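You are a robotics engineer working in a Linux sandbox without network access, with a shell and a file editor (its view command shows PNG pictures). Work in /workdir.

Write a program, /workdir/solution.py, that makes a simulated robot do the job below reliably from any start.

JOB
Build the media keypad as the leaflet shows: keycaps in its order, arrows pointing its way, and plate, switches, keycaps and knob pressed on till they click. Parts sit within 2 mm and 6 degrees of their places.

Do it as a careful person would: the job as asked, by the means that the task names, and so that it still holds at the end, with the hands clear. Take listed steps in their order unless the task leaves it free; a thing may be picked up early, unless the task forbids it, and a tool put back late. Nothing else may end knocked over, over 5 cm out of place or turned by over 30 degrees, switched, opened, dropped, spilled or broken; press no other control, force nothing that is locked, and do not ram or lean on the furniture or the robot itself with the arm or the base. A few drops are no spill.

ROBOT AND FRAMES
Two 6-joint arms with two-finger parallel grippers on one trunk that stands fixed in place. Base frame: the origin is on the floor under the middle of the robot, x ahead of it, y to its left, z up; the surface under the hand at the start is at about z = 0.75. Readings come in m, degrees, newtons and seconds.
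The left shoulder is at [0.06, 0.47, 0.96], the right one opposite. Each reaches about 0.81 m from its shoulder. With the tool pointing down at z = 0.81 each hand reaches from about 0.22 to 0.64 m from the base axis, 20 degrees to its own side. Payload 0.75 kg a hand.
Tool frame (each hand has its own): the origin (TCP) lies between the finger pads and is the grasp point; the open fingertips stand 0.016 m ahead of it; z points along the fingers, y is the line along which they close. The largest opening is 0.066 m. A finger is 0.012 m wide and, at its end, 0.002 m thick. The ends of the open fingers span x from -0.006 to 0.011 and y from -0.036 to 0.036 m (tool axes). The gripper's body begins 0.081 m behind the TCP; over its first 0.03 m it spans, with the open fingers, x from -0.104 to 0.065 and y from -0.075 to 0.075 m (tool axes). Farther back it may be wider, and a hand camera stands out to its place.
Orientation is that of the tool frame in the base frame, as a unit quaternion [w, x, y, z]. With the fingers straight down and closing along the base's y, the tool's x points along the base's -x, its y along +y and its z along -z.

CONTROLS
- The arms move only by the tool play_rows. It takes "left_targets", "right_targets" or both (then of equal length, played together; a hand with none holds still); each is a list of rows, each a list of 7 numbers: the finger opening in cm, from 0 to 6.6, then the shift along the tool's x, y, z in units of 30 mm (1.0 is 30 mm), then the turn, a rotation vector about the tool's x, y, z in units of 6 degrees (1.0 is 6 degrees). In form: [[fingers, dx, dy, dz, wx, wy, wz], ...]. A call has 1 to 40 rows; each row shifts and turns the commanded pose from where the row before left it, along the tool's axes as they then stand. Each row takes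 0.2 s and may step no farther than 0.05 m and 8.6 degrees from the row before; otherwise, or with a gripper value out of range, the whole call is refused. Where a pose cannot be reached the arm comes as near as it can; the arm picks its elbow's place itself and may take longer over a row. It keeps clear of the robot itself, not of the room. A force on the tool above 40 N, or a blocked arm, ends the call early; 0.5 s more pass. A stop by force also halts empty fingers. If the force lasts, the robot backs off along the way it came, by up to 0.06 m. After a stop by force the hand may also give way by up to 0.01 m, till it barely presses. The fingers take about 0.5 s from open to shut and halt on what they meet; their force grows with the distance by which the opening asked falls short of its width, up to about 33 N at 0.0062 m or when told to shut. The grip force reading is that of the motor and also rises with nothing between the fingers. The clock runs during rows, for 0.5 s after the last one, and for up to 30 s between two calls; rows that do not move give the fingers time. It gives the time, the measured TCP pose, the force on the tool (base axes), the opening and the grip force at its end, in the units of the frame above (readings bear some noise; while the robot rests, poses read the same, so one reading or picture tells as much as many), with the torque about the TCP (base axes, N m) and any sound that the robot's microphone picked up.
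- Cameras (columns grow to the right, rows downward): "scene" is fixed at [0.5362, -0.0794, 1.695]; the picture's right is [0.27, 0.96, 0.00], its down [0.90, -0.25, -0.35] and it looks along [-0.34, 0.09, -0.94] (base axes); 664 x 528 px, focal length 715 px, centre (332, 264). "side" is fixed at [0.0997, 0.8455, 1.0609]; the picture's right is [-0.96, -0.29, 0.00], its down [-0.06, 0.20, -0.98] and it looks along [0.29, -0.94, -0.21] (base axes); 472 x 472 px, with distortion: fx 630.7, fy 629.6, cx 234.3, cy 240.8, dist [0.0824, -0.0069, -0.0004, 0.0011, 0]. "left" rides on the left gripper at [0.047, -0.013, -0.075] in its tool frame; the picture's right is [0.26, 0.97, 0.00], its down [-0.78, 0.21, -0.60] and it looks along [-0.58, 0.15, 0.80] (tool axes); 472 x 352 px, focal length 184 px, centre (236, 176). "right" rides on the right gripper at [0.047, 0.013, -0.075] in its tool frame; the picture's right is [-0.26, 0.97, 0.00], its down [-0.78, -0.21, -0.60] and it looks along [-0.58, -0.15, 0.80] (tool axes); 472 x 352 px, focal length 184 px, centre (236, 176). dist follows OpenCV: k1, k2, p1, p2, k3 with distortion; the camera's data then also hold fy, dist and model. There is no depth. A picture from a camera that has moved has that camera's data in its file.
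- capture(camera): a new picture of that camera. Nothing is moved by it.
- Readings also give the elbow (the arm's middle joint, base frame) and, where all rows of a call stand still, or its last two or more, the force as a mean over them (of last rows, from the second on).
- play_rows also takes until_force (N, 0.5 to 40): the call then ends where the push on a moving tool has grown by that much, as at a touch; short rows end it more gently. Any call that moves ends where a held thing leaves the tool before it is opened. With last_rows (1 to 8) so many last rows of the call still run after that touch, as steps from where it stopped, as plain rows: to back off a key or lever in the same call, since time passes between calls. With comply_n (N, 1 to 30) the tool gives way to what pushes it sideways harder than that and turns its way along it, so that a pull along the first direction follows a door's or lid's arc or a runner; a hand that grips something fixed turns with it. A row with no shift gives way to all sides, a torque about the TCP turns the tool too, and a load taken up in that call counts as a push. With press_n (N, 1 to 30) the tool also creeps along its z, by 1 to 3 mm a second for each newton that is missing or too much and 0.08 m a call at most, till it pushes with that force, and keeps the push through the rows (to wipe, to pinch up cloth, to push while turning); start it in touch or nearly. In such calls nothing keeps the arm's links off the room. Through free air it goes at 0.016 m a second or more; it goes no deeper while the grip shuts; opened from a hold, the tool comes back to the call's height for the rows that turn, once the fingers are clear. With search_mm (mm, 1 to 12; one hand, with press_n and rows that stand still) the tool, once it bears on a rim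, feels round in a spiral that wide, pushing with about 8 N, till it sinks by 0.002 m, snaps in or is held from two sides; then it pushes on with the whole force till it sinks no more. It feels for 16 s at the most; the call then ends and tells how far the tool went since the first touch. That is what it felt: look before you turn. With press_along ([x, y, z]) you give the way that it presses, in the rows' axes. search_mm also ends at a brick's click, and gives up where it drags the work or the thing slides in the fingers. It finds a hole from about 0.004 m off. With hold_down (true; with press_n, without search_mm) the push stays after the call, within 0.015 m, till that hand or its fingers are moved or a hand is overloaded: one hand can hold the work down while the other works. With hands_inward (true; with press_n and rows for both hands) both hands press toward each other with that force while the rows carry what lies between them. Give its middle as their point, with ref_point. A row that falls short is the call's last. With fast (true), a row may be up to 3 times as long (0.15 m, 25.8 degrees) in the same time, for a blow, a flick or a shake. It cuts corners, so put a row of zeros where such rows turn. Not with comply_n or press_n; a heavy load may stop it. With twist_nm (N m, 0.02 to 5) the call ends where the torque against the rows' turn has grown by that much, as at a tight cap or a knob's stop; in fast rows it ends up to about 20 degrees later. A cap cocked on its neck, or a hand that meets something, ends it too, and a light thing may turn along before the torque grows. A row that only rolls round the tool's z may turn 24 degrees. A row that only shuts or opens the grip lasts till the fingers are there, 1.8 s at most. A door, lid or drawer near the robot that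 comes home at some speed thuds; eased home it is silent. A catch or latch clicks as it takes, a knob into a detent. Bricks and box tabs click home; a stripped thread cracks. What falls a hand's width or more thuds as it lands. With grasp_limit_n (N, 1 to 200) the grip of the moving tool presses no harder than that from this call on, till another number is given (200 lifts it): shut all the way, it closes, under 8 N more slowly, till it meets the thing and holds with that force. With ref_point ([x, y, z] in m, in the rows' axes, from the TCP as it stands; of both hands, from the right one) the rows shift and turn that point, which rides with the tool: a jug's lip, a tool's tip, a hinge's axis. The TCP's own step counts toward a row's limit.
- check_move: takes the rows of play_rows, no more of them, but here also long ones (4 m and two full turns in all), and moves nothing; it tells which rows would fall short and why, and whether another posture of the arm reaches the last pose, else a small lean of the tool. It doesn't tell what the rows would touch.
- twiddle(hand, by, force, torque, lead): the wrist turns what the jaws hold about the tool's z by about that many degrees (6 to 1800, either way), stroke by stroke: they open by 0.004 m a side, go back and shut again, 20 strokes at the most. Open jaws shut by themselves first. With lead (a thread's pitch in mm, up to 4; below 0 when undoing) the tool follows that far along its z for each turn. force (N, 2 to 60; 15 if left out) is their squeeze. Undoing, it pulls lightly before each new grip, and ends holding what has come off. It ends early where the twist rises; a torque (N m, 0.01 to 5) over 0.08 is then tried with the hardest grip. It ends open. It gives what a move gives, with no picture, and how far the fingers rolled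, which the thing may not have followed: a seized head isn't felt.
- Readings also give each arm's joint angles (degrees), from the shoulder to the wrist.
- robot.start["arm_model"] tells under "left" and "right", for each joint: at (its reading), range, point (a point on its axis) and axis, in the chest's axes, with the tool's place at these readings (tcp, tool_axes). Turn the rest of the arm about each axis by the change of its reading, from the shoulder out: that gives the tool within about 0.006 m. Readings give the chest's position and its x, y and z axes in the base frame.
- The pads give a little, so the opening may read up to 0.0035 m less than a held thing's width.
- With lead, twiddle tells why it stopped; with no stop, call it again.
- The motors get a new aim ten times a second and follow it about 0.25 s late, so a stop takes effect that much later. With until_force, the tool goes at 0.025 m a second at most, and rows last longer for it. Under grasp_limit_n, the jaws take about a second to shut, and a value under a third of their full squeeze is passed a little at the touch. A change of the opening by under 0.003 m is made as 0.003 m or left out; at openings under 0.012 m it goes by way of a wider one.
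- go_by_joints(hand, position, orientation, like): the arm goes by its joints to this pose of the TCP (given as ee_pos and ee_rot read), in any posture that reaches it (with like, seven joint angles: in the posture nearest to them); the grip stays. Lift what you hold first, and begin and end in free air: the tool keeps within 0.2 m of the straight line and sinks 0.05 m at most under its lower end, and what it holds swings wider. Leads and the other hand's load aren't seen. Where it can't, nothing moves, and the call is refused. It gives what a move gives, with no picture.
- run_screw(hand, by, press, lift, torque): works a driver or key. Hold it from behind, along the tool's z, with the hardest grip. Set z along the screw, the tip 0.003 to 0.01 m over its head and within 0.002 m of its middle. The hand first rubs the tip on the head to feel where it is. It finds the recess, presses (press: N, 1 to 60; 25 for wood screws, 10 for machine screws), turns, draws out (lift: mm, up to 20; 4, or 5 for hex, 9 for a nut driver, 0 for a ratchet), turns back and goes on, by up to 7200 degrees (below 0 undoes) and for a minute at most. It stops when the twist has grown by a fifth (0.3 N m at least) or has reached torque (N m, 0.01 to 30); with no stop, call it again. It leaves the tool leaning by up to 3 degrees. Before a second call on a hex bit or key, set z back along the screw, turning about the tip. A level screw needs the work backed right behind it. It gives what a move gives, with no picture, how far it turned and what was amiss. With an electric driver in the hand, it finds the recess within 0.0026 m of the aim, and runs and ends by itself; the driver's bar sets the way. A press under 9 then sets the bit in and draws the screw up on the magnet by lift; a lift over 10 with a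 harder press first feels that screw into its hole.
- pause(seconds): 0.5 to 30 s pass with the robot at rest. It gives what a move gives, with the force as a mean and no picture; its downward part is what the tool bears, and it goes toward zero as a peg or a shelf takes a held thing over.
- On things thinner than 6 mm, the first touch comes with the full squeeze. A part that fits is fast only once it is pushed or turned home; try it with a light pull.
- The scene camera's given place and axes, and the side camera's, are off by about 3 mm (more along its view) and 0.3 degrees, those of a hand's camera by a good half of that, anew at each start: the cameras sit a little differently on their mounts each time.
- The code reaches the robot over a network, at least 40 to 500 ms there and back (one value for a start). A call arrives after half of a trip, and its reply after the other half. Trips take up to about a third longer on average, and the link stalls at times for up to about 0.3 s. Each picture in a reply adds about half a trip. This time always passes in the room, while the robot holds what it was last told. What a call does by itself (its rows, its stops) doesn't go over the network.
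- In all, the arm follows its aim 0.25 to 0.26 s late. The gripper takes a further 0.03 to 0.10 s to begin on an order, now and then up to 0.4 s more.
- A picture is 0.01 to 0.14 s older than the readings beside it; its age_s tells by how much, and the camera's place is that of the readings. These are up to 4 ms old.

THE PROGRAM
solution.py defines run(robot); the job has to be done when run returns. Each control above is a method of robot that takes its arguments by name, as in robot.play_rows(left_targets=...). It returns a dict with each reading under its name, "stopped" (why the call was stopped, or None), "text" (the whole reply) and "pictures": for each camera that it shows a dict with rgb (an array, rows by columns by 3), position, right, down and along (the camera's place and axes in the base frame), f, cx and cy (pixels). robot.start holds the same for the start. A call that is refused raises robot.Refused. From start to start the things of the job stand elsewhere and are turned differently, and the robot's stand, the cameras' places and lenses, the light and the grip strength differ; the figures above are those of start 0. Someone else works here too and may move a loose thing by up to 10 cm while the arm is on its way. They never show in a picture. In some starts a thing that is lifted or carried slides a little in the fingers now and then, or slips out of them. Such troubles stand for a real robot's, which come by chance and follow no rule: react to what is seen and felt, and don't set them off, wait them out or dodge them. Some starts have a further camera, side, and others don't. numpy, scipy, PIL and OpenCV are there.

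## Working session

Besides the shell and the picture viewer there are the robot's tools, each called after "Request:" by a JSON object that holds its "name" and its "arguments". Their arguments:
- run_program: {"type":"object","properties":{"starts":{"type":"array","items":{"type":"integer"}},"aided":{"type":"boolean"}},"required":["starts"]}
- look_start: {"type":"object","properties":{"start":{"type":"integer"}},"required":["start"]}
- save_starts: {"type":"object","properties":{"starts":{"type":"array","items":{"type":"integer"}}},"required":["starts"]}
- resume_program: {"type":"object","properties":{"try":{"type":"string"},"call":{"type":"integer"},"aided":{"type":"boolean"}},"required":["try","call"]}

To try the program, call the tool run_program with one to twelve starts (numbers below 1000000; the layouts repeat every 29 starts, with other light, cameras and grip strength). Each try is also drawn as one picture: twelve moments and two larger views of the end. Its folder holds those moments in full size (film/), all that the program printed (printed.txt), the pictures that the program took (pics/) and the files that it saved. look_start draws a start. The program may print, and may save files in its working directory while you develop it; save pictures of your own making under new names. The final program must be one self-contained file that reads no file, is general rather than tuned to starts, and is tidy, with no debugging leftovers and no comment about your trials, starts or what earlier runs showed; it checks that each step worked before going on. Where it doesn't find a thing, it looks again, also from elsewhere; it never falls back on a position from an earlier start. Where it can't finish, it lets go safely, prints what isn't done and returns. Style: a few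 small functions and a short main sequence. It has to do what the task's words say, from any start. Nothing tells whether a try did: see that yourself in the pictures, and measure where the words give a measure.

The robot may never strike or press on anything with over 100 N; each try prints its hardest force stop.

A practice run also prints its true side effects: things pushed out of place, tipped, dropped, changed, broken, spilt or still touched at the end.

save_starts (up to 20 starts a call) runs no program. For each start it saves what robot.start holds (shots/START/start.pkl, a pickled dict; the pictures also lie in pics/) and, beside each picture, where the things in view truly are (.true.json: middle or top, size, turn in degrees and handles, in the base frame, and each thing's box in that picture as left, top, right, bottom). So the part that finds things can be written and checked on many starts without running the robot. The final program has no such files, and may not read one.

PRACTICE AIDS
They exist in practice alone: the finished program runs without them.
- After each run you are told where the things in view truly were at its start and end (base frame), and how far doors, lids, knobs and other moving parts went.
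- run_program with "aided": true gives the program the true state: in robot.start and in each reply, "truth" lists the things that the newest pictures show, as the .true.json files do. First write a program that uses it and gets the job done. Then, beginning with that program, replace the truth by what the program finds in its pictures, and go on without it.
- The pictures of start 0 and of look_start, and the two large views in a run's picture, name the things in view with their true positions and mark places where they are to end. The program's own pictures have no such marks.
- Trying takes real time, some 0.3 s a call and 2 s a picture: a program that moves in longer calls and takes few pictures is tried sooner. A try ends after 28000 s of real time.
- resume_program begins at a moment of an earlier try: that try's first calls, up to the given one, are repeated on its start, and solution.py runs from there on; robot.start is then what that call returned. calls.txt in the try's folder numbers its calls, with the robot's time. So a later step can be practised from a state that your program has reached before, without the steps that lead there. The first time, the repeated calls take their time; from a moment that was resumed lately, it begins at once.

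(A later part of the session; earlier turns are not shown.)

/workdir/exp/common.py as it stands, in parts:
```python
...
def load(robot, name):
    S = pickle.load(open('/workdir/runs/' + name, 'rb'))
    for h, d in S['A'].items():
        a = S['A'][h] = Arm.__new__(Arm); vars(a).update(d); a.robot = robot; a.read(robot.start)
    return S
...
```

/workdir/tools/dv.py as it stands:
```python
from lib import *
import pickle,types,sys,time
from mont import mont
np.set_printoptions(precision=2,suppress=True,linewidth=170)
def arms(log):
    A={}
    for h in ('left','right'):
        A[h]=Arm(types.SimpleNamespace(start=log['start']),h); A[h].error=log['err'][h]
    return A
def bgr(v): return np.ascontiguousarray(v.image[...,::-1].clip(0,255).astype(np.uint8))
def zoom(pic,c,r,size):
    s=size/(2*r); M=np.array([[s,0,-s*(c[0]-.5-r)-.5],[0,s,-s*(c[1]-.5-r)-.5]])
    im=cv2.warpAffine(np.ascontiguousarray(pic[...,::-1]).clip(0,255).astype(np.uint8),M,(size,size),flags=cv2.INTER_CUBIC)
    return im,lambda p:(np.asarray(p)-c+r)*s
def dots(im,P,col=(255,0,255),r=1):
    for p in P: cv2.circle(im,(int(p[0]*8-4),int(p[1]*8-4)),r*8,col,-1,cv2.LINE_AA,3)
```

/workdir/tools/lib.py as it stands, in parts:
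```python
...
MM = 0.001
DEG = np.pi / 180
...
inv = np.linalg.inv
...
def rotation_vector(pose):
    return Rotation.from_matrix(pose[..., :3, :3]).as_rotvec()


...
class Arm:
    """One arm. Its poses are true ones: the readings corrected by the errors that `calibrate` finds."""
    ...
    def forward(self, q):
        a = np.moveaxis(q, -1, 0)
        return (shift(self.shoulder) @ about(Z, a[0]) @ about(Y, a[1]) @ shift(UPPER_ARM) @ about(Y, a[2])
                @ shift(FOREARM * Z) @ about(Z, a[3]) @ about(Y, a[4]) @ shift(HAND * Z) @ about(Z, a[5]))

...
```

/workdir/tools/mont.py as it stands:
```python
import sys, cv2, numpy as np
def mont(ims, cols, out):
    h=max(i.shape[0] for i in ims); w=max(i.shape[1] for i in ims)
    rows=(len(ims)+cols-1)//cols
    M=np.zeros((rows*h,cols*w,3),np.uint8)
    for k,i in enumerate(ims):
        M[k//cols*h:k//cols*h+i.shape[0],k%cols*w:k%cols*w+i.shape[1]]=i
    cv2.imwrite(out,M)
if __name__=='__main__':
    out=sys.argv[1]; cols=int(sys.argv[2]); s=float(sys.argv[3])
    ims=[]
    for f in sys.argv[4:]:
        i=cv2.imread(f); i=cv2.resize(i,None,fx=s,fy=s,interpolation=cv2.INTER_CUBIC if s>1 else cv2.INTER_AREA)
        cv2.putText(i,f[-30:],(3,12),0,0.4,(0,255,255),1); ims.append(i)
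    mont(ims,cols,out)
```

```bash
cd /workdir/tools && cat > t_noise.py <<'E'
from dv import *
L=pickle.load(open('/workdir/runs/030_start8/log.pkl','rb'))
arm=Arm(types.SimpleNamespace(start=L['start']),'left')
f=lambda v:' '.join('%5.2f'%x for x in v)
base=L['log'][0][1]; D=[]
for tag,aim,q,r,cam in L['log']:
    j=np.delete(r['left_joint angles'],2)*DEG*[arm.handed,1,1,arm.handed,1,arm.handed]
    T=arm.forward(q); Tj=arm.forward(j); d=inv(Tj)@T
    D.append(np.r_[(q-j)/DEG,d[:3,3]/MM,rotation_vector(d)/DEG])
    if not tag.startswith('rand') and tag not in('ramp0','ramp2'): print(tag,'aim',f((aim-base)/DEG),'| ik',f((q-base)/DEG),'| jr',f((j-base)/DEG), '' if cam is None else f(rotation_vector(inv(arm.mount)@inv(T)@cam)/DEG)+f((inv(T)@cam)[:3,3]/MM))
D=np.array(D); print(D.mean(0)); print(D.std(0))
E
python3 t_noise.py
```

```text
start aim  0.00  0.00  0.00  0.00  0.00  0.00 | ik -0.22  0.48 -0.26  0.00  0.60 -0.29 | jr -0.23  0.41 -0.27 -0.00  0.59 -0.18 
still aim  0.00  0.00  0.00  0.00  0.00  0.00 | ik -0.19  0.41  0.04 -0.09  0.28 -0.21 | jr -0.23  0.51 -0.07 -0.10  0.29 -0.18 -0.07 -0.05  0.0046.26 -11.82 -76.13
still aim  0.00  0.00  0.00  0.00  0.00  0.00 | ik -0.18  0.42  0.08 -0.09  0.24 -0.20 | jr -0.23  0.51  0.03 -0.10  0.29 -0.18 -0.05 -0.02  0.0146.26 -11.82 -76.13
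still aim  0.00  0.00  0.00  0.00  0.00  0.00 | ik -0.18  0.41  0.13 -0.09  0.20 -0.20 | jr -0.23  0.51  0.03 -0.10  0.29 -0.18 -0.03  0.00  0.0246.26 -11.82 -76.13
still aim  0.00  0.00  0.00  0.00  0.00  0.00 | ik -0.18  0.53 -0.01 -0.09  0.38 -0.20 | jr -0.13  0.51  0.03 -0.10  0.29 -0.18 
still aim  0.00  0.00  0.00  0.00  0.00  0.00 | ik -0.17  0.53  0.01 -0.09  0.35 -0.19 | jr -0.13  0.51  0.03 -0.10  0.29 -0.18 
still aim  0.00  0.00  0.00  0.00  0.00  0.00 | ik -0.16  0.53  0.05 -0.09  0.32 -0.18 | jr -0.13  0.51  0.03 -0.10  0.29 -0.18 
tiny aim  0.00  0.00  0.00  0.00  0.00  0.00 | ik -0.17  0.53  0.08 -0.09  0.29 -0.19 | jr -0.13  0.51  0.13 -0.10  0.29 -0.18 -0.05 -0.05 -0.0246.41 -11.47 -76.16
tiny aim  0.00  0.30  0.00  0.00  0.00  0.00 | ik -0.15  0.76  0.25 -0.09 -0.11 -0.17 | jr -0.13  0.71  0.23 -0.10 -0.11 -0.18 -0.04 -0.02  0.0146.71 -11.47 -76.36
tiny aim  0.00  0.00  0.00  0.00  0.00  0.00 | ik -0.13  0.71  0.33  0.00 -0.06 -0.20 | jr -0.13  0.71  0.23 -0.00 -0.01 -0.18 -0.09 -0.02  0.0946.51 -11.71 -76.18
tiny aim  0.00  0.30  0.00  0.00  0.00  0.00 | ik -0.19  0.72  0.52  0.19 -0.10 -0.34 | jr -0.13  0.81  0.43  0.10  0.09 -0.18 
tiny aim  0.00  0.00  0.00  0.00  0.00  0.00 | ik -0.11  0.72  0.54 -0.18  0.04 -0.08 | jr -0.13  0.81  0.43 -0.10  0.19 -0.07 
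tiny aim  0.00  0.30  0.00  0.00  0.00  0.00 | ik -0.14  0.78  0.47 -0.09 -0.19 -0.05 | jr -0.13  0.81  0.43 -0.10 -0.11  0.03 
tiny aim  0.00  0.00  0.00  0.00  0.00  0.00 | ik -0.12  0.81  0.43  0.00 -0.11 -0.07 | jr -0.13  0.81  0.43 -0.00 -0.01  0.03 
tiny aim  0.00  0.30  0.00  0.00  0.00  0.00 | ik -0.11  0.83  0.42  0.00 -0.28 -0.07 | jr -0.13  0.81  0.43 -0.00 -0.21  0.03 
ramp1 aim  0.00  0.25  0.00  0.00  0.00  0.00 | ik -0.23  0.81  0.43  0.00  0.06  0.05 | jr -0.23  0.91  0.33 -0.10  0.19  0.13 
ramp1 aim  0.00  0.50  0.00  0.00  0.00  0.00 | ik -0.17  0.83  0.48 -0.09 -0.26  0.15 | jr -0.23  0.91  0.33 -0.10 -0.11  0.13 
ramp1 aim  0.00  0.75  0.00  0.00  0.00  0.00 | ik -0.23  1.14  0.44  0.00 -0.27  0.05 | jr -0.23  1.21  0.33 -0.10 -0.21  0.13 
ramp1 aim  0.00  1.00  0.00  0.00  0.00  0.00 | ik -0.22  1.40  0.42 -0.00 -0.20  0.06 | jr -0.23  1.41  0.33 -0.10 -0.11  0.13 
ramp1 aim  0.00  1.25  0.00  0.00  0.00  0.00 | ik -0.17  1.72  0.35 -0.00 -0.12  0.11 | jr -0.23  1.71  0.33 -0.00 -0.11  0.13 
ramp1 aim  0.00  1.50  0.00  0.00  0.00  0.00 | ik -0.17  1.99  0.36 -0.00 -0.08  0.11 | jr -0.13  2.01  0.33 -0.00 -0.11  0.13 
ramp1 aim  0.00  1.75  0.00  0.00  0.00  0.00 | ik -0.18  2.19  0.46  0.09 -0.29  0.06 | jr -0.13  2.21  0.33 -0.00 -0.21  0.13 
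ramp1 aim  0.00  2.00  0.00  0.00  0.00  0.00 | ik -0.16  2.53  0.40  0.09 -0.25 -0.15 | jr -0.13  2.51  0.33  0.10 -0.21 -0.07 
ramp1 aim  0.00  1.75  0.00  0.00  0.00  0.00 | ik -0.15  2.58  0.40 -0.10 -0.14 -0.17 | jr -0.13  2.61  0.33 -0.10 -0.01 -0.07 
ramp1 aim  0.00  1.50  0.00  0.00  0.00  0.00 | ik -0.16  2.66  0.26 -0.10  0.24 -0.18 | jr -0.13  2.61  0.33 -0.10  0.19 -0.07 
ramp1 aim  0.00  1.25  0.00  0.00  0.00  0.00 | ik -0.16  2.63  0.29 -0.10 -0.08 -0.18 | jr -0.13  2.61  0.33 -0.10 -0.11 -0.07 
ramp1 aim  0.00  1.00  0.00  0.00  0.00  0.00 | ik -0.15  2.61  0.31 -0.10  0.09 -0.17 | jr -0.13  2.61  0.33 -0.10  0.09 -0.07 
ramp1 aim  0.00  0.75  0.00  0.00  0.00  0.00 | ik -0.10  2.60  0.28 -0.19  0.21 -0.08 | jr -0.13  2.61  0.33 -0.10  0.19 -0.07 
ramp1 aim  0.00  0.50  0.00  0.00  0.00  0.00 | ik -0.10  2.48  0.34 -0.19  0.09 -0.07 | jr -0.13  2.51  0.33 -0.10  0.09 -0.07 
ramp1 aim  0.00  0.25  0.00  0.00  0.00  0.00 | ik -0.14  2.11  0.42 -0.09 -0.01 -0.16 | jr -0.13  2.11  0.33 -0.10  0.09 -0.07 
ramp1 aim  0.00  0.00  0.00  0.00  0.00  0.00 | ik -0.19  1.86  0.37 -0.00  0.04 -0.26 | jr -0.13  1.91  0.33 -0.10  0.09 -0.07 
ramp1 aim  0.00 -0.25  0.00  0.00  0.00  0.00 | ik -0.14  1.53  0.43 -0.09 -0.26 -0.16 | jr -0.13  1.51  0.33 -0.10 -0.21 -0.07 
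ramp1 aim  0.00 -0.50  0.00  0.00  0.00  0.00 | ik -0.10  1.37  0.46 -0.09 -0.12 -0.12 | jr -0.13  1.41  0.43 -0.10 -0.11 -0.07 
ramp1 aim  0.00 -0.75  0.00  0.00  0.00  0.00 | ik -0.09  0.91  0.51 -0.18 -0.11 -0.07 | jr -0.13  0.91  0.43 -0.10 -0.01 -0.07 
ramp1 aim  0.00 -1.00  0.00  0.00  0.00  0.00 | ik -0.12  0.92  0.46 -0.09  0.00 -0.15 | jr -0.13  0.91  0.43 -0.10  0.09 -0.07 
ramp1 aim  0.00  0.00  0.00  0.00  0.00  0.00 | ik -0.16  0.91  0.45 -0.09 -0.15 -0.18 | jr -0.13  0.91  0.43 -0.20 -0.11  0.03 
ramp3 aim  0.00  0.00  0.00  0.25  0.00  0.00 | ik -0.08  0.92  0.08  0.18 -0.02  0.00 | jr -0.03  0.91  0.03  0.10 -0.01  0.13 
ramp3 aim  0.00  0.00  0.00  0.50  0.00  0.00 | ik -0.01  0.89  0.11  0.18 -0.02  0.19 | jr -0.03  0.91  0.03  0.20 -0.01  0.13 
ramp3 aim  0.00  0.00  0.00  0.75  0.00  0.00 | ik -0.01  0.87  0.16  0.37 -0.05  0.22 | jr -0.03  0.91  0.03  0.40  0.09  0.13 
ramp3 aim  0.00  0.00  0.00  1.00  0.00  0.00 | ik -0.01  0.89  0.12  0.55  0.12  0.02 | jr -0.03  0.91  0.03  0.50  0.19  0.13 
ramp3 aim  0.00  0.00  0.00  1.25  0.00  0.00 | ik -0.03  0.89  0.15  1.19  0.01  0.03 | jr -0.03  0.91  0.03  1.20  0.19  0.03 
ramp3 aim  0.00  0.00  0.00  1.50  0.00  0.00 | ik -0.02  0.90  0.19  1.28 -0.11 -0.00 | jr -0.03  0.91  0.13  1.30 -0.01  0.03 
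ramp3 aim  0.00  0.00  0.00  1.75  0.00  0.00 | ik  0.01  0.94  0.11  1.19  0.01  0.08 | jr -0.03  0.91  0.13  1.30 -0.01  0.03 
ramp3 aim  0.00  0.00  0.00  2.00  0.00  0.00 | ik -0.07  0.96  0.10  2.02  0.23 -0.04 | jr -0.03  0.91  0.13  2.00  0.29  0.03 
ramp3 aim  0.00  0.00  0.00  1.75  0.00  0.00 | ik -0.05  0.94  0.20  1.93 -0.24  0.01 | jr -0.03  0.91  0.13  1.90 -0.21  0.03 
ramp3 aim  0.00  0.00  0.00  1.50  0.00  0.00 | ik -0.02  0.90  0.31  1.75 -0.32  0.01 | jr -0.03  0.91  0.23  1.70 -0.21  0.03 
ramp3 aim  0.00  0.00  0.00  1.25  0.00  0.00 | ik -0.04  0.89  0.30  1.47 -0.22  0.01 | jr -0.03  0.91  0.23  1.40 -0.11  0.03 
ramp3 aim  0.00  0.00  0.00  1.00  0.00  0.00 | ik -0.09  0.88  0.37  1.29 -0.27 -0.18 | jr -0.03  0.91  0.23  1.20 -0.11  0.03 
ramp3 aim  0.00  0.00  0.00  0.75  0.00  0.00 | ik -0.04  0.91  0.31  1.01 -0.00 -0.01 | jr -0.03  0.91  0.23  0.90  0.09  0.03 
ramp3 aim  0.00  0.00  0.00  0.50  0.00  0.00 | ik -0.02  0.97  0.21  0.73  0.45  0.04 | jr -0.03  0.91  0.23  0.70  0.39  0.03 
ramp3 aim  0.00  0.00  0.00  0.25  0.00  0.00 | ik -0.02  0.93  0.23  0.64  0.22 -0.04 | jr -0.03  0.91  0.23  0.70  0.19  0.03 
ramp3 aim  0.00  0.00  0.00  0.00  0.00  0.00 | ik -0.05  0.93  0.23  0.00  0.30 -0.00 | jr -0.03  0.91  0.23 -0.10  0.29  0.13 
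ramp3 aim  0.00  0.00  0.00 -0.25  0.00  0.00 | ik -0.06  0.91  0.25  0.00  0.31 -0.01 | jr -0.03  0.91  0.23 -0.10  0.39  0.13 
ramp3 aim  0.00  0.00  0.00 -0.50  0.00  0.00 | ik -0.06  0.91  0.25  0.00  0.31 -0.01 | jr -0.03  0.91  0.23 -0.10  0.39  0.13 
ramp3 aim  0.00  0.00  0.00 -0.75  0.00  0.00 | ik -0.04  0.92  0.23 -0.73 -0.01  0.02 | jr -0.03  0.91  0.23 -0.80 -0.01  0.13 
ramp3 aim  0.00  0.00  0.00 -1.00  0.00  0.00 | ik -0.04  0.93  0.23 -0.73 -0.02  0.02 | jr -0.03  0.91  0.23 -0.80 -0.01  0.13 
ramp3 aim  0.00  0.00  0.00  0.00  0.00  0.00 | ik -0.05  0.92  0.29  0.00  0.26 -0.12 | jr -0.03  0.91  0.23 -0.10  0.39  0.03 
ramp4 aim  0.00  0.00  0.00  0.00  0.25  0.00 | ik -0.03  0.90  0.39  0.09 -0.07 -0.03 | jr -0.03  0.91  0.23 -0.00  0.09  0.03 
ramp4 aim  0.00  0.00  0.00  0.00  0.50  0.00 | ik -0.06  0.91  0.42  0.18 -0.03 -0.10 | jr -0.03  0.91  0.33  0.10  0.09  0.03 
ramp4 aim  0.00  0.00  0.00  0.00  0.75  0.00 | ik  0.00  0.92  0.35 -0.18  0.68  0.14 | jr -0.03  0.91  0.33 -0.20  0.69  0.23 
ramp4 aim  0.00  0.00  0.00  0.00  1.00  0.00 | ik -0.04  0.91  0.42  0.00  0.78  0.12 | jr -0.03  0.91  0.33 -0.10  0.89  0.23 
ramp4 aim  0.00  0.00  0.00  0.00  1.25  0.00 | ik -0.03  0.89  0.44  0.00  0.78  0.13 | jr -0.03  0.91  0.33 -0.10  0.99  0.23 
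ramp4 aim  0.00  0.00  0.00  0.00  1.50  0.00 | ik  0.01  0.94  0.33 -0.09  1.73  0.21 | jr -0.03  0.91  0.33 -0.10  1.69  0.23 
ramp4 aim  0.00  0.00  0.00  0.00  1.75  0.00 | ik  0.02  0.93  0.35 -0.09  1.72  0.22 | jr -0.03  0.91  0.33 -0.10  1.69  0.23 
ramp4 aim  0.00  0.00  0.00  0.00  2.00  0.00 | ik  0.03  0.94  0.33 -0.09  1.73  0.23 | jr -0.03  0.91  0.33 -0.10  1.69  0.23 
ramp4 aim  0.00  0.00  0.00  0.00  1.75  0.00 | ik  0.03  0.94  0.33 -0.09  1.73  0.23 | jr -0.03  0.91  0.33 -0.10  1.69  0.23 
ramp4 aim  0.00  0.00  0.00  0.00  1.50  0.00 | ik -0.01  0.96  0.29  0.00  1.83  0.16 | jr -0.03  0.91  0.33 -0.10  1.79  0.23 
ramp4 aim  0.00  0.00  0.00  0.00  1.25  0.00 | ik  0.03  0.94  0.33 -0.18  1.65  0.16 | jr -0.03  0.91  0.33 -0.10  1.69  0.23 
ramp4 aim  0.00  0.00  0.00  0.00  1.00  0.00 | ik  0.00  0.88  0.43 -0.09  0.89  0.09 | jr -0.03  0.91  0.33 -0.10  1.09  0.23 
ramp4 aim  0.00  0.00  0.00  0.00  0.75  0.00 | ik  0.00  0.90  0.39 -0.09  0.90  0.09 | jr -0.03  0.91  0.33 -0.10  0.99  0.23 
ramp4 aim  0.00  0.00  0.00  0.00  0.50  0.00 | ik  0.01  0.91  0.37 -0.09  0.91  0.10 | jr -0.03  0.91  0.33 -0.20  0.99  0.23 
ramp4 aim  0.00  0.00  0.00  0.00  0.25  0.00 | ik  0.00  0.92  0.40 -0.09  0.23  0.09 | jr  0.07  1.01  0.33 -0.20  0.29  0.23 
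ramp4 aim  0.00  0.00  0.00  0.00  0.00  0.00 | ik  0.02  0.92  0.40 -0.09  0.23  0.11 | jr  0.07  1.01  0.33 -0.20  0.29  0.23 
ramp4 aim  0.00  0.00  0.00  0.00 -0.25  0.00 | ik  0.05  0.93  0.32 -0.19 -0.27  0.18 | jr  0.07  1.01  0.33 -0.20 -0.31  0.23 
ramp4 aim  0.00  0.00  0.00  0.00 -0.50  0.00 | ik  0.05  0.93  0.32 -0.19 -0.27  0.18 | jr  0.07  1.01  0.33 -0.20 -0.31  0.23 
ramp4 aim  0.00  0.00  0.00  0.00 -0.75  0.00 | ik  0.06  0.94  0.30 -0.19 -0.26  0.19 | jr  0.07  1.01  0.33 -0.20 -0.31  0.23 
ramp4 aim  0.00  0.00  0.00  0.00 -1.00  0.00 | ik  0.03  0.92  0.37 -0.09 -1.04  0.12 | jr  0.07  1.01  0.33 -0.20 -0.91  0.23 
ramp4 aim  0.00  0.00  0.00  0.00  0.00  0.00 | ik -0.01  0.97  0.29 -0.00 -0.28  0.04 | jr  0.07  1.01  0.33 -0.10 -0.31  0.23 
ramp5 aim  0.00  0.00  0.00  0.00  0.00  0.25 | ik  0.04  1.01  0.24 -0.09 -0.19  0.13 | jr  0.07  1.01  0.33 -0.10 -0.31  0.23 
ramp5 aim  0.00  0.00  0.00  0.00  0.00  0.50 | ik  0.02  0.85  0.52  0.09 -0.31  0.26 | jr  0.07  1.01  0.33 -0.00 -0.11  0.32 
ramp5 aim  0.00  0.00  0.00  0.00  0.00  0.75 | ik  0.06  0.88  0.46 -0.00 -0.04  0.34 | jr  0.07  1.01  0.33 -0.00  0.09  0.32 
ramp5 aim  0.00  0.00  0.00  0.00  0.00  1.00 | ik -0.02  0.94  0.36  0.09 -0.08  0.57 | jr  0.07  1.01  0.33 -0.10 -0.11  0.73 
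ramp5 aim  0.00  0.00  0.00  0.00  0.00  1.25 | ik  0.07  0.99  0.27 -0.28  0.12  1.29 | jr  0.07  1.01  0.33 -0.30  0.09  1.33 
ramp5 aim  0.00  0.00  0.00  0.00  0.00  1.50 | ik  0.08  0.94  0.38 -0.10 -0.10  1.44 | jr  0.07  1.01  0.33 -0.10 -0.01  1.33 
ramp5 aim  0.00  0.00  0.00  0.00  0.00  1.75 | ik  0.08  0.94  0.38 -0.10 -0.10  1.44 | jr  0.07  1.01  0.33 -0.10 -0.01  1.33 
ramp5 aim  0.00  0.00  0.00  0.00  0.00  2.00 | ik  0.08  0.94  0.38 -0.10 -0.10  1.44 | jr  0.07  1.01  0.33 -0.10 -0.01  1.33 
ramp5 aim  0.00  0.00  0.00  0.00  0.00  1.75 | ik  0.08  0.94  0.38 -0.10 -0.10  1.44 | jr  0.07  1.01  0.33 -0.10 -0.01  1.33 
ramp5 aim  0.00  0.00  0.00  0.00  0.00  1.50 | ik  0.05  0.93  0.43 -0.01 -0.22  1.36 | jr  0.07  1.01  0.33 -0.10 -0.01  1.33 
ramp5 aim  0.00  0.00  0.00  0.00  0.00  1.25 | ik  0.05  0.93  0.43 -0.01 -0.22  1.36 | jr  0.07  1.01  0.33 -0.10 -0.01  1.33 
ramp5 aim  0.00  0.00  0.00  0.00  0.00  1.00 | ik  0.08  0.93  0.43 -0.19 -0.05  1.37 | jr  0.07  1.01  0.33 -0.20  0.09  1.33 
ramp5 aim  0.00  0.00  0.00  0.00  0.00  0.75 | ik  0.09  0.98  0.32 -0.10 -0.24  1.34 | jr  0.07  1.01  0.33 -0.10 -0.21  1.33 
ramp5 aim  0.00  0.00  0.00  0.00  0.00  0.50 | ik  0.06  1.01  0.29 -0.01 -0.16  1.26 | jr  0.07  1.01  0.33 -0.10 -0.21  1.33 
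ramp5 aim  0.00  0.00  0.00  0.00  0.00  0.25 | ik  0.05  0.92  0.37  0.09  0.09  0.28 | jr  0.07  1.01  0.33  0.10  0.09  0.32 
ramp5 aim  0.00  0.00  0.00  0.00  0.00  0.00 | ik  0.01  0.87  0.45  0.18 -0.03  0.20 | jr  0.07  1.01  0.33  0.10  0.09  0.32 
ramp5 aim  0.00  0.00  0.00  0.00  0.00 -0.25 | ik  0.09  0.91  0.45 -0.09 -0.31  0.30 | jr  0.07  1.01  0.33 -0.00 -0.21  0.23 
ramp5 aim  0.00  0.00  0.00  0.00  0.00 -0.50 | ik  0.08  0.91  0.48 -0.09 -0.33  0.29 | jr  0.07  1.01  0.43 -0.00 -0.21  0.23 
ramp5 aim  0.00  0.00  0.00  0.00  0.00 -0.75 | ik  0.07  0.93  0.47 -0.18 -0.10 -0.25 | jr  0.07  1.01  0.43 -0.20 -0.01 -0.27 
ramp5 aim  0.00  0.00  0.00  0.00  0.00 -1.00 | ik  0.07  0.92  0.46 -0.18 -0.08 -0.25 | jr  0.07  0.91  0.43 -0.20 -0.01 -0.27 
ramp5 aim  0.00  0.00  0.00  0.00  0.00  0.00 | ik  0.06  0.91  0.51  0.09 -0.19 -0.28 | jr  0.07  0.91  0.43 -0.00 -0.11 -0.27 
[-0.01 -0.02  0.05  0.03 -0.06 -0.06 -0.01  0.05  0.08  0.   -0.04 -0.03]
[0.04 0.04 0.06 0.06 0.07 0.07 0.22 0.23 0.31 0.06 0.06 0.07]
```

```bash
cd /workdir/tools && cat > t_noise.py <<'E'
from dv import *
L=pickle.load(open('/workdir/runs/030_start8/log.pkl','rb'))
f=lambda v:' '.join('%5.2f'%x for x in v)
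log=L['log']; base=log[0][1]
for name,j in(('ramp0',0),('ramp2',2)):
    print(name); R=[l for l in log if l[0]==name]
    print('aim',f([(l[1]-base)[j]/DEG for l in R])); print('q  ',f([(l[2]-base)[j]/DEG for l in R])); print('j5 ',f([(l[2]-base)[4]/DEG for l in R]))
for name in('rand0','rand1'):
    I=[i for i,l in enumerate(log) if l[0]==name]
    want=np.array([log[i][1]-log[i-1][2] for i in I])/DEG; lag=np.array([log[i][1]-log[i][2] for i in I])/DEG
    for j in range(6):
        o=np.argsort(want[:,j]); print(name,j); print('  aim-q0',f(want[o,j])); print('  aim-q1',f(lag[o,j]))
E
python3 t_noise.py; grep -c "> lower" ../runs/029_start8/out.txt
```

```text
ramp0
aim  0.25  0.50  0.75  1.00  1.25  1.50  1.75  2.00  1.75  1.50  1.25  1.00  0.75  0.50  0.25  0.00 -0.25 -0.50 -0.75 -1.00  0.00
q   -0.11  0.38  0.41  0.58  0.84  1.16  1.35  1.71  1.72  1.70  1.42  1.25  1.21  0.97  0.45  0.41  0.04 -0.03 -0.28 -0.41 -0.47
j5  -0.14 -0.19  0.26  0.27  0.27 -0.02 -0.19 -0.06  0.03  0.02 -0.16 -0.27 -0.16 -0.11 -0.25  0.03  0.04  0.31  0.19 -0.02 -0.01
ramp2
aim  0.25  0.50  0.75  1.00  1.25  1.50  1.75  2.00  1.75  1.50  1.25  1.00  0.75  0.50  0.25  0.00 -0.25 -0.50 -0.75 -1.00  0.00
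q    0.56  0.82  1.25  1.21  1.44  1.51  2.21  2.31  2.21  2.29  2.11  2.07  1.80  1.49  1.17  0.95  0.57  0.25  0.25 -0.20  0.00
j5  -0.20 -0.35 -0.38 -0.20 -0.06  0.01 -0.46 -0.30  0.06  0.14  0.05  0.00 -0.07  0.05  0.01  0.07  0.15  0.15  0.01  0.16  0.04
rand0 0
  aim-q0 -1.85 -1.57 -1.46 -1.24 -1.21 -1.18 -0.88 -0.63 -0.48 -0.39 -0.38 -0.19 -0.06 -0.04  0.02  0.10  0.12  0.15  0.27  0.42  0.51  0.57  0.74  0.88  0.89  1.01  1.34  1.45  1.53  1.63
  aim-q1 -0.01 -0.36 -0.08 -0.19 -0.31 -0.50 -0.40 -0.38 -0.42 -0.18 -0.39 -0.19 -0.06  0.02  0.03  0.15  0.04  0.13  0.09  0.32  0.26  0.28  0.33  0.18  0.23  0.30  0.29  0.22 -0.02  0.22
rand0 1
  aim-q0 -3.86 -3.68 -3.26 -2.98 -2.53 -2.34 -2.17 -2.05 -1.96 -1.88 -1.64 -1.63 -1.61 -1.49 -1.45 -1.24 -1.23 -1.11 -0.50 -0.46 -0.10  0.11  0.21  0.31  0.53  0.53  0.66  0.84  2.09  2.13
  aim-q1 -1.65 -1.79 -1.80 -1.90 -1.66 -1.91 -1.73 -1.90 -1.68 -1.57 -1.62 -1.71 -1.47 -1.51 -1.44 -1.17 -1.29 -1.09 -0.44 -0.60 -0.14 -0.45 -0.21 -0.32 -0.21 -0.17 -0.11 -0.35 -0.35 -0.28
rand0 2
  aim-q0 -3.42 -2.57 -2.00 -1.95 -1.77 -1.75 -1.69 -1.67 -1.66 -1.60 -1.34 -1.25 -1.10 -0.95 -0.86 -0.75 -0.75 -0.70 -0.60 -0.55 -0.29 -0.14 -0.12  0.14  0.23  0.29  0.45  0.83  1.10  2.35
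  aim-q1 -1.01 -1.19 -1.14 -1.25 -1.24 -1.31 -1.23 -1.11 -1.17 -0.76 -0.96 -1.19 -1.05 -0.94 -0.86 -0.88 -0.58 -0.65 -0.65 -0.65 -0.33 -0.21 -0.63 -0.34 -0.37 -0.58 -0.23 -0.40 -0.21 -0.00
rand0 3
  aim-q0 -1.70 -1.66 -1.49 -1.37 -1.17 -1.11 -0.99 -0.91 -0.67 -0.62 -0.58 -0.51 -0.20 -0.01  0.06  0.08  0.19  0.33  0.50  0.69  0.85  0.90  0.92  0.99  1.20  1.55  1.57  1.70  1.72  1.78
  aim-q1 -0.12 -0.18 -0.20 -0.18 -0.04 -0.37 -0.19  0.02 -0.12  0.12 -0.02 -0.20  0.14 -0.01  0.04  0.09 -0.08  0.11  0.14  0.24  0.02 -0.00  0.45  0.16  0.36  0.28 -0.01  0.25  0.17  0.46
rand0 4
  aim-q0 -2.07 -0.96 -0.94 -0.91 -0.74 -0.71 -0.55 -0.51 -0.41 -0.40 -0.29 -0.24 -0.04  0.04  0.09  0.16  0.17  0.28  0.42  0.55  0.58  0.64  0.66  0.66  0.77  0.95  1.01  1.30  2.03  2.34
  aim-q1 -0.26  0.17  0.00  0.09  0.32 -0.09  0.04  0.07 -0.00 -0.01  0.22  0.23 -0.15 -0.17  0.60  0.11  0.18  0.27  0.22  0.26 -0.05  0.16  0.08  0.21  0.47  0.50  0.22  0.26  0.41  0.62
rand0 5
  aim-q0 -2.35 -1.72 -1.52 -1.40 -1.09 -0.82 -0.73 -0.53 -0.52 -0.50 -0.23 -0.17 -0.12 -0.04  0.20  0.26  0.27  0.33  0.37  0.41  0.43  0.47  0.52  0.57  0.65  0.86  1.15  1.15  1.29  1.55
  aim-q1 -0.68 -0.68 -0.49 -0.40 -0.46 -0.33 -0.36 -0.39 -0.09 -0.19 -0.24 -0.23 -0.05  0.32  0.15  0.23  0.13  0.25 -0.05  0.15  0.58 -0.30  0.45  0.58 -0.09  0.31  0.01  0.37  0.09  0.02
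rand1 0
  aim-q0 -1.27 -0.91 -0.82 -0.75 -0.71 -0.69 -0.67 -0.66 -0.65 -0.64 -0.48 -0.45 -0.44 -0.27 -0.14 -0.13 -0.03  0.04  0.06  0.07  0.39  0.45  0.48  0.56  0.62  0.66  0.84  0.98  1.02  1.75
  aim-q1 -0.28 -0.42 -0.25 -0.28 -0.37 -0.23 -0.31 -0.51 -0.26 -0.34 -0.38 -0.31 -0.40 -0.31 -0.19 -0.19 -0.03  0.11 -0.05  0.09  0.26  0.17  0.54  0.23  0.23  0.31  0.45  0.17  0.19  0.36
rand1 1
  aim-q0 -5.53 -4.67 -4.26 -3.74 -3.24 -2.94 -2.79 -2.70 -2.43 -2.43 -2.25 -2.15 -1.77 -1.70 -1.64 -1.44 -1.37 -0.93 -0.61 -0.55 -0.51 -0.10  0.18  0.30  0.75  0.93  2.01  2.46  3.06  3.77
  aim-q1 -1.84 -1.96 -2.10 -2.02 -1.63 -1.89 -1.74 -2.11 -2.08 -1.72 -1.88 -1.80 -1.59 -1.58 -1.64 -1.48 -1.28 -0.83 -0.62 -0.58 -0.52 -0.42 -0.43 -0.36 -0.33 -0.46 -0.09 -0.37 -0.33 -0.32
rand1 2
  aim-q0 -2.32 -2.18 -1.65 -1.54 -1.34 -1.34 -1.32 -1.27 -1.18 -1.10 -0.89 -0.88 -0.82 -0.81 -0.75 -0.66 -0.64 -0.49 -0.33 -0.22  0.18  0.24  0.37  0.37  0.48  0.52  0.61  0.86  1.08  1.72
  aim-q1 -0.91 -0.79 -0.90 -0.91 -0.79 -0.67 -0.90 -0.81 -0.64 -0.89 -0.70 -0.82 -0.83 -0.64 -0.45 -0.71 -0.61 -0.47 -0.29 -0.07 -0.32 -0.15 -0.19  0.03  0.12 -0.14 -0.33 -0.27 -0.40  0.08
rand1 3
  aim-q0 -3.20 -2.46 -1.60 -1.27 -1.19 -1.16 -1.12 -0.98 -0.91 -0.88 -0.82 -0.82 -0.66 -0.38 -0.25 -0.04  0.00  0.13  0.14  0.16  0.32  0.79  1.16  1.49  1.71  1.87  2.06  2.15  2.82  3.28
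  aim-q1 -0.07 -0.09 -0.12 -0.08 -0.19 -0.23 -0.19 -0.16 -0.08 -0.06  0.08  0.02 -0.01  0.18  0.05 -0.23 -0.09  0.04  0.06 -0.12  0.41  0.33  0.06  0.07  0.13  0.20  0.25  0.23  0.25  0.15
rand1 4
  aim-q0 -3.64 -1.42 -1.31 -1.27 -1.11 -0.80 -0.64 -0.60 -0.43 -0.42 -0.25 -0.23  0.00  0.02  0.07  0.19  0.24  0.39  0.42  0.42  0.58  0.66  0.76  0.83  0.90  0.94  1.19  1.22  1.38  3.58
  aim-q1 -0.32 -0.26 -0.14  0.17  0.10  0.05  0.01 -0.10 -0.25  0.03 -0.11 -0.11 -0.20 -0.09 -0.11 -0.30  0.05 -0.19 -0.03  0.19 -0.17  0.20  0.23 -0.04  0.23  0.40 -0.10  0.25  0.42  0.13
rand1 5
  aim-q0 -2.54 -1.93 -1.06 -0.74 -0.66 -0.65 -0.55 -0.52 -0.39 -0.36 -0.19 -0.13 -0.08 -0.07  0.01  0.13  0.14  0.25  0.26  0.43  0.44  0.51  0.55  0.63  0.67  1.10  1.12  1.22  1.23  1.98
  aim-q1 -0.37 -0.82 -0.43 -0.27 -0.14 -0.47 -0.13 -0.20 -0.31 -0.27  0.11 -0.03 -0.03 -0.02  0.15  0.05  0.17  0.11 -0.05  0.16  0.46  0.09  0.40  0.35 -0.00  0.37  0.58  0.15  0.37  0.25
17
```

```bash
cd /workdir/tools && cat > t_mv2.py <<'E'
from dv import *
import glob
f=lambda v:' '.join('%5.2f'%x for x in v/DEG)
S=pickle.load(open('/workdir/shots/3/start.pkl','rb')); A={h:Arm(types.SimpleNamespace(start=S),h) for h in('left','right')}
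for run in sys.argv[1:]:
  for d in sorted(glob.glob(f'/workdir/runs/{run}*')):
    M=pickle.load(open(d+'/moves.pkl','rb')); E=[]
    for side,n,tag,touch,before,aim0,q,aim,after,lead,F,w in M:
        e=(A[side].forward(after)-A[side].forward(q))[:3,3]/MM
        if not touch: E.append(e)
        if np.hypot(*e[:2])>2.6: print(side[0],n,tag[:6].ljust(6),'T' if touch else ' ',e,'want',f(q-before),'| miss',f(after-q),'| lead',f(aim-q))
    print(d,len(E),np.std(E,0),'lead',f(lead[0]),'/',f(lead[1]))
E
python3 t_mv2.py 029
```

```text
l 49 measur   [ 1.39 -2.36  2.18] want -5.86  5.58 -0.95 -0.23 -3.51 -5.48 | miss -0.38 -0.32 -0.09  0.20 -0.16 -0.19 | lead -0.35 -0.40 -1.00 -0.10 -0.15 -0.25
l 69 measur   [ 2.69 -0.78  3.03] want  0.06 -0.26  0.39  0.16 -0.29 -0.15 | miss  0.01 -0.55 -0.19  0.21  0.11  0.14 | lead  0.19 -1.83  0.04  0.10 -0.02 -0.04
l 74 measur T [-2.39  2.74 -0.77] want -0.16  2.91  0.24  0.14 -2.78 -0.64 | miss -0.00 -0.11  0.44 -0.07  0.22  0.49 | lead -0.17 -0.21  0.05 -0.01  0.01 -0.04
l 76 lower    [-3.1   2.25 -1.72] want  0.23  0.86 -0.79 -0.09 -0.43 -0.06 | miss -0.14 -0.02  0.53 -0.08 -0.04  0.04 | lead  0.28 -0.21 -0.61 -0.24  0.01  0.05
l 86 press_   [-1.39  2.51  0.65] want -0.20  3.12  1.05  0.33 -3.83 -0.30 | miss  0.18 -0.25  0.28 -0.26  0.43  0.14 | lead -0.17 -0.20  0.05 -0.02  0.03 -0.09
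l 140 lower    [-0.05 -2.8   0.54] want  0.46  0.16  0.69 -0.49 -1.42  1.58 | miss -0.27  0.12 -0.37 -0.14  0.12 -0.37 | lead  0.44  0.16 -0.36  0.01 -0.42  0.16
l 163 lower  T [-1.97  1.71 -0.19] want  0.06 -0.68 -0.60 -0.08  1.44  0.04 | miss -0.13 -0.17  0.38  0.15  0.09 -0.07 | lead  0.40 -1.32 -0.95 -0.09  0.24  0.32
/workdir/runs/029_start16 60 [1.08 1.01 1.17] lead -0.03 -1.39 -1.35 -0.19  0.02 -0.06 /  0.50  0.22 -0.40  0.15  0.06  0.32
l 54 measur T [ 2.01 -2.04  2.04] want -0.18  2.12 -0.06 -0.07 -1.21 -0.14 | miss -0.06 -0.22 -0.03  0.07 -0.59 -0.26 | lead -0.39 -0.36 -0.96 -0.07 -0.16 -0.56
l 76 measur T [-3.59 -0.12 -1.79] want -0.27  2.85 -0.13 -0.25 -1.68 -0.39 | miss -0.34  0.07  0.27  0.19  0.26 -0.86 | lead -0.54 -0.36 -0.85  0.05  0.07 -0.84
l 94 press_   [ 3.23 -0.54  1.5 ] want  0.15 -0.08  0.64 -0.10 -0.80  0.23 | miss  0.17  0.15 -0.61  0.03  0.14 -0.03 | lead  0.31 -1.97  0.09 -0.12 -0.31  0.35
l 114 pick_u   [-0.31  3.29 -2.32] want  0.25  0.49  0.22 -0.08 -1.00  0.31 | miss  0.21 -0.33  1.11 -0.04 -0.51  0.11 | lead  0.23 -0.57  0.31 -0.10 -0.27  0.39
l 117 pick_u   [-2.35  2.89 -2.6 ] want -0.43  1.24 -1.19  0.53 -0.71 -1.23 | miss -0.04 -0.08  0.67  0.18  0.19  0.16 | lead -0.52 -0.40 -0.65  0.26 -0.02 -0.61
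l 120 pick_u   [-1.65  2.22 -2.1 ] want -0.03 -0.45  0.56  0.00 -0.70 -0.38 | miss  0.04  0.08  0.25 -0.04  0.37  0.14 | lead -0.28 -2.09  0.06  0.02  0.09 -0.57
/workdir/runs/029_start19 30 [1.08 1.15 1.2 ] lead -0.50 -2.13 -1.19 -0.13  0.00 -0.44 /  0.12 -0.51 -0.07  0.17 -0.06  0.15
l 52 measur T [ -4.07   4.7  -16.54] want -0.00 -3.93 -1.49 -0.01  5.42  0.02 | miss -0.02  1.66  0.13 -0.10  0.37 -0.01 | lead -0.06 -1.80 -1.17 -0.03  0.28 -0.01
l 54 measur T [-3.28  3.12 -8.4 ] want  0.46  0.93  1.38 -0.02 -2.41  0.20 | miss -0.04  0.78  0.19 -0.06  0.30 -0.18 | lead  0.30 -0.54 -0.03 -0.04 -0.05  0.16
l 56 lower    [-3.11  2.54 -6.08] want -0.34 -0.61  0.32  1.24 -1.21 -0.75 | miss  0.04  0.71 -0.16 -0.39  0.74  0.35 | lead -0.43 -1.80 -0.03  0.04 -0.05 -0.25
l 57 lower    [-3.11  2.54 -6.18] want -0.04 -0.71  0.16  0.39 -0.74 -0.35 | miss -0.04  0.45  0.38 -0.14  0.11  0.26 | lead -0.22 -2.20  0.05  0.24 -0.30 -0.42
l 64 lower  T [ 2.27 -3.54 12.09] want -0.04 -3.39 -0.44  0.32  4.17  0.02 | miss -0.02 -0.89 -0.71 -0.10  0.49  0.16 | lead -0.21 -3.23 -1.31  0.16  0.28  0.10
l 69 measur   [ 4.1  -0.61 11.28] want  3.81 -1.14  7.56  0.16 -5.75  3.00 | miss  0.13 -1.41  0.25  0.18 -0.38  0.36 | lead  0.30 -3.23 -0.14  0.16 -0.20  0.33
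l 75 measur T [ 2.41 -1.54  7.94] want -0.00 -4.60 -1.18 -0.01  5.78  0.02 | miss -0.03 -0.75 -0.30  0.07  0.19  0.10 | lead -0.01 -2.98 -1.25 -0.06  0.28 -0.09
l 127 pick_u   [-2.99  1.91 -1.6 ] want  0.02  3.81 -4.20  0.54  0.39 -0.30 | miss -0.03 -0.54  1.35 -0.49 -0.54  0.23 | lead  0.09 -0.44 -1.11 -0.07  0.01 -0.33
l 130 pick_u   [-1.04  3.38 -3.25] want -0.07  2.84 -3.93  0.17  0.84  0.45 | miss  0.10 -0.30  1.10 -0.04 -0.33 -0.02 | lead -0.25 -0.19 -1.36  0.32  0.41 -0.12
l 131 pick_u   [-2.84  2.29 -4.22] want -0.12  0.74 -1.64  0.07  0.43 -0.04 | miss -0.11 -0.15  0.95  0.14 -0.19 -0.08 | lead -0.35 -0.04 -1.61  0.27  0.58 -0.34
l 133 pick_u   [-2.34  1.39 -1.72] want  0.09 -0.35  0.37  0.15 -0.78  0.00 | miss -0.09 -0.14  0.43  0.05  0.28 -0.06 | lead  0.43 -2.43 -0.17  0.34  0.04 -0.27
l 140 set_do   [ 3.38 -2.81  2.5 ] want -0.04  3.35 -0.11  1.69 -2.31 -2.01 | miss  0.02  0.22 -0.95  0.21  0.59 -0.39 | lead -0.07 -0.11 -1.84  0.31  0.06 -0.44
l 145 set_do T [ 1.95 -2.18  5.9 ] want -1.19 -4.54  1.12 -1.72  3.32  1.24 | miss  0.10 -0.55 -0.40 -0.33  0.29  0.36 | lead -0.30 -2.36 -0.25  0.08  0.25 -0.14
l 158 pick_u T [ 3.55 -3.66  6.67] want -0.06 -3.18 -0.90 -0.15  4.07  0.22 | miss  0.08 -0.38 -0.83 -0.06  0.29  0.38 | lead -0.10 -2.36 -1.59 -0.23  0.25  0.25
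l 197 lower  T [ 1.83 -2.98  4.37] want -0.05  0.64 -0.31 -0.09 -0.36 -0.13 | miss -0.02 -0.04 -0.81 -0.03  0.31  0.08 | lead -0.07 -0.24 -1.37 -0.18 -0.18 -0.33
l 249 lower    [ 0.77  2.76 -1.08] want  0.11 -0.11  0.06 -0.10 -0.26  0.22 | miss  0.18  0.10  0.02  0.18  0.41  0.15 | lead  0.42 -1.99 -0.67  0.01  0.27  0.11
/workdir/runs/029_start21 78 [1.29 1.2  2.66] lead -0.44 -1.90 -1.50 -0.07  0.07 -0.40 /  0.35 -0.04 -0.45  0.06  0.46  0.03
r 147 pick_u   [-2.53 -1.11 -0.71] want  0.01  0.12  0.15  0.09  0.23 -0.08 | miss  0.04 -0.07  0.30  0.31  0.19  0.14 | lead  0.07 -0.43  0.29  0.09  0.11 -0.12
l 166 pick_u   [-1.13  2.97 -1.93] want -0.06  1.29  0.15  0.19 -1.27 -0.18 | miss -0.01 -0.04  0.51  0.19  0.07 -0.24 | lead -0.14 -0.08 -0.04  0.07  0.01 -0.31
l 167 pick_u   [-2.13  1.97 -3.33] want  0.01  0.24 -0.46 -0.19 -0.32  0.24 | miss -0.07  0.16  0.41 -0.07 -0.05 -0.28 | lead  0.04 -0.05 -0.88 -0.50 -0.03  0.23
l 209 pick_u   [-2.15  2.1  -2.15] want  0.04  0.98  0.63 -0.49 -1.59  0.89 | miss -0.05  0.02  0.49 -0.03 -0.13 -0.10 | lead  0.11  0.05  0.01 -0.17 -0.11  0.05
l 254 pick_u   [-0.07  3.14 -1.62] want -0.08  0.85  0.46  0.42 -1.45 -0.30 | miss  0.07  0.01  0.38  0.26  0.08 -0.16 | lead -0.24 -0.00  0.08  0.32  0.02 -0.55
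l 383 lower  T [ 2.95 -2.99  5.18] want -0.28 -3.43 -0.73 -0.18  3.95 -0.15 | miss  0.23 -0.56 -0.43 -0.32  0.02  0.20 | lead -0.27 -1.51 -1.59 -0.19 -0.02 -0.47
l 447 lower  T [ 2.07 -1.94  6.45] want  0.00 -3.18 -0.87  0.48  3.90 -0.95 | miss  0.02 -0.82 -0.30  0.05  0.30  0.36 | lead  0.01 -1.98 -1.22  0.37  0.22 -0.43
l 511 pick_u   [-2.49  0.86 -1.84] want  0.37  1.52 -1.31 -0.16 -0.26 -0.15 | miss -0.14 -0.07  0.51 -0.15 -0.20 -0.33 | lead  0.28  0.03 -1.05  0.08  0.09 -0.95
l 525 lower    [ 2.03 -1.9   3.57] want  0.01 -0.17  0.41  0.08 -0.27  0.05 | miss  0.02 -0.39 -0.22 -0.06 -0.09 -0.04 | lead  0.09 -1.74 -0.40  0.26 -0.06 -0.11
/workdir/runs/029_start8 150 [0.97 0.97 1.32] lead -0.28 -1.54 -1.14  0.15 -0.01 -0.64 /  0.39  0.09 -0.45  0.27  0.22  0.04
```

```bash
cd /workdir/tools && cat > t_mv3.py <<'E'
from dv import *
import glob
for run in sys.argv[1:]:
  for d in sorted(glob.glob(f'/workdir/runs/{run}*')):
    M=[m for m in pickle.load(open(d+'/moves.pkl','rb')) if m[0]=='left' and (not m[3] or abs(m[6]-m[4])[1]>1.5*DEG)]
    q=np.array([m[8] for m in M]); lag=np.array([m[7]-m[8] for m in M])/DEG; mv=np.array([m[8]-m[4] for m in M])/DEG
    r=.3*np.sin(q[:,1])+.0595*np.cos(q[:,1])+.3*np.sin(q[:,1]+q[:,2])
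    print(d)
    for j in(0,1,2):
      for s in(-1,1):
        out=[]
        for lo in np.arange(.2,.6,.05):
            k=(s*mv[:,j]>.15)&(r>lo)&(r<=lo+.05)
            out.append('%5.2f±%.2f(%2d)'%(lag[k,j].mean(),lag[k,j].std(),k.sum()) if k.any() else ' '*14)
        print(j+1,'%+d'%s,' '.join(out))
E
python3 t_mv3.py 029
```

```text
/workdir/runs/029_start16
1 -1                -0.18±0.00( 1) -0.25±0.00( 1) -0.04±0.12( 9)                                                            
1 +1                                0.57±0.00( 1)  0.37±0.23( 9)                 0.46±0.00( 1)                              
2 -1                -1.16±0.12( 2) -1.13±0.18( 2) -1.49±0.25( 8)                -1.92±0.00( 1)                              
2 +1                -0.17±0.18( 4)  0.02±0.00( 2) -0.13±0.19(23)                -0.39±0.07( 3)                              
3 -1                -0.71±0.27( 3) -1.19±0.00( 1) -0.93±0.18(21)                -1.06±0.00( 2)                              
3 +1                 0.02±0.14( 3) -0.28±0.08( 2) -0.26±0.21(11)                -0.34±0.13( 3)                              
/workdir/runs/029_start19
1 -1                               -0.57±0.07( 2) -0.43±0.00( 1)                -0.36±0.11( 6)                -0.48±0.00( 1)
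1 +1                                0.14±0.00( 1)                                0.26±0.08( 4)                 0.02±0.00( 1)
2 -1                               -1.41±0.15( 2) -1.79±0.00( 1)                -2.04±0.21( 7)                -2.00±0.17( 2)
2 +1                               -0.34±0.06( 3) -0.38±0.08( 2)                -0.44±0.21( 7)                -0.44±0.22( 3)
3 -1                               -0.82±0.07( 2) -0.77±0.16( 2)                -0.62±0.34( 6)                -0.96±0.36( 2)
3 +1                               -0.11±0.00( 1)  0.09±0.00( 1)                 0.01±0.30( 8)                -0.50±0.30( 2)
/workdir/runs/029_start21
1 -1                                                             -0.40±0.00( 1) -0.24±0.04( 2) -0.34±0.06( 9) -0.21±0.03( 2)
1 +1                                                              0.34±0.09( 2)  0.39±0.18( 4)  0.33±0.09( 7)  0.32±0.00( 1)
2 -1                                                             -1.32±0.63( 3) -2.04±0.16( 4) -2.09±0.41(16) -2.66±0.56( 3)
2 +1                                                             -0.25±0.06( 4) -0.43±0.08( 4) -0.36±0.31(29) -0.11±0.26( 6)
3 -1                                                             -1.05±0.13( 3) -0.86±0.09( 2) -0.99±0.38(20) -1.83±0.65( 7)
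3 +1                                                             -0.05±0.20( 4) -0.02±0.23( 6) -0.33±0.43(22) -0.41±0.25( 3)
/workdir/runs/029_start8
1 -1                -0.24±0.01( 2) -0.37±0.08( 3) -0.31±0.09(10) -0.34±0.07( 3)                -0.16±0.00( 1) -0.24±0.00( 1)
1 +1                 0.16±0.00( 1)  0.19±0.00( 1)  0.27±0.14(15)  0.34±0.00( 1)  0.29±0.00( 1)  0.38±0.03( 2)  0.42±0.07( 3)
2 -1                -1.14±0.00( 1) -1.44±0.22( 3) -1.33±0.27(21) -1.49±0.16( 3) -1.84±0.00( 1) -1.84±0.13( 6) -1.68±0.35( 5)
2 +1                -0.19±0.00( 2) -0.15±0.24( 5) -0.10±0.16(34)  0.02±0.09(11) -0.39±0.05( 2) -0.17±0.42(10) -0.08±0.07( 7)
3 -1                -0.78±0.02( 2) -0.93±0.04( 3) -0.87±0.14(28) -1.04±0.22( 8) -1.15±0.00( 1) -1.14±0.21(11) -1.38±0.56( 9)
3 +1                -0.10±0.00( 1)  0.01±0.07( 4) -0.14±0.19(29) -0.45±0.11( 6) -0.00±0.00( 1) -0.45±0.29( 9) -0.39±0.26( 6)
```

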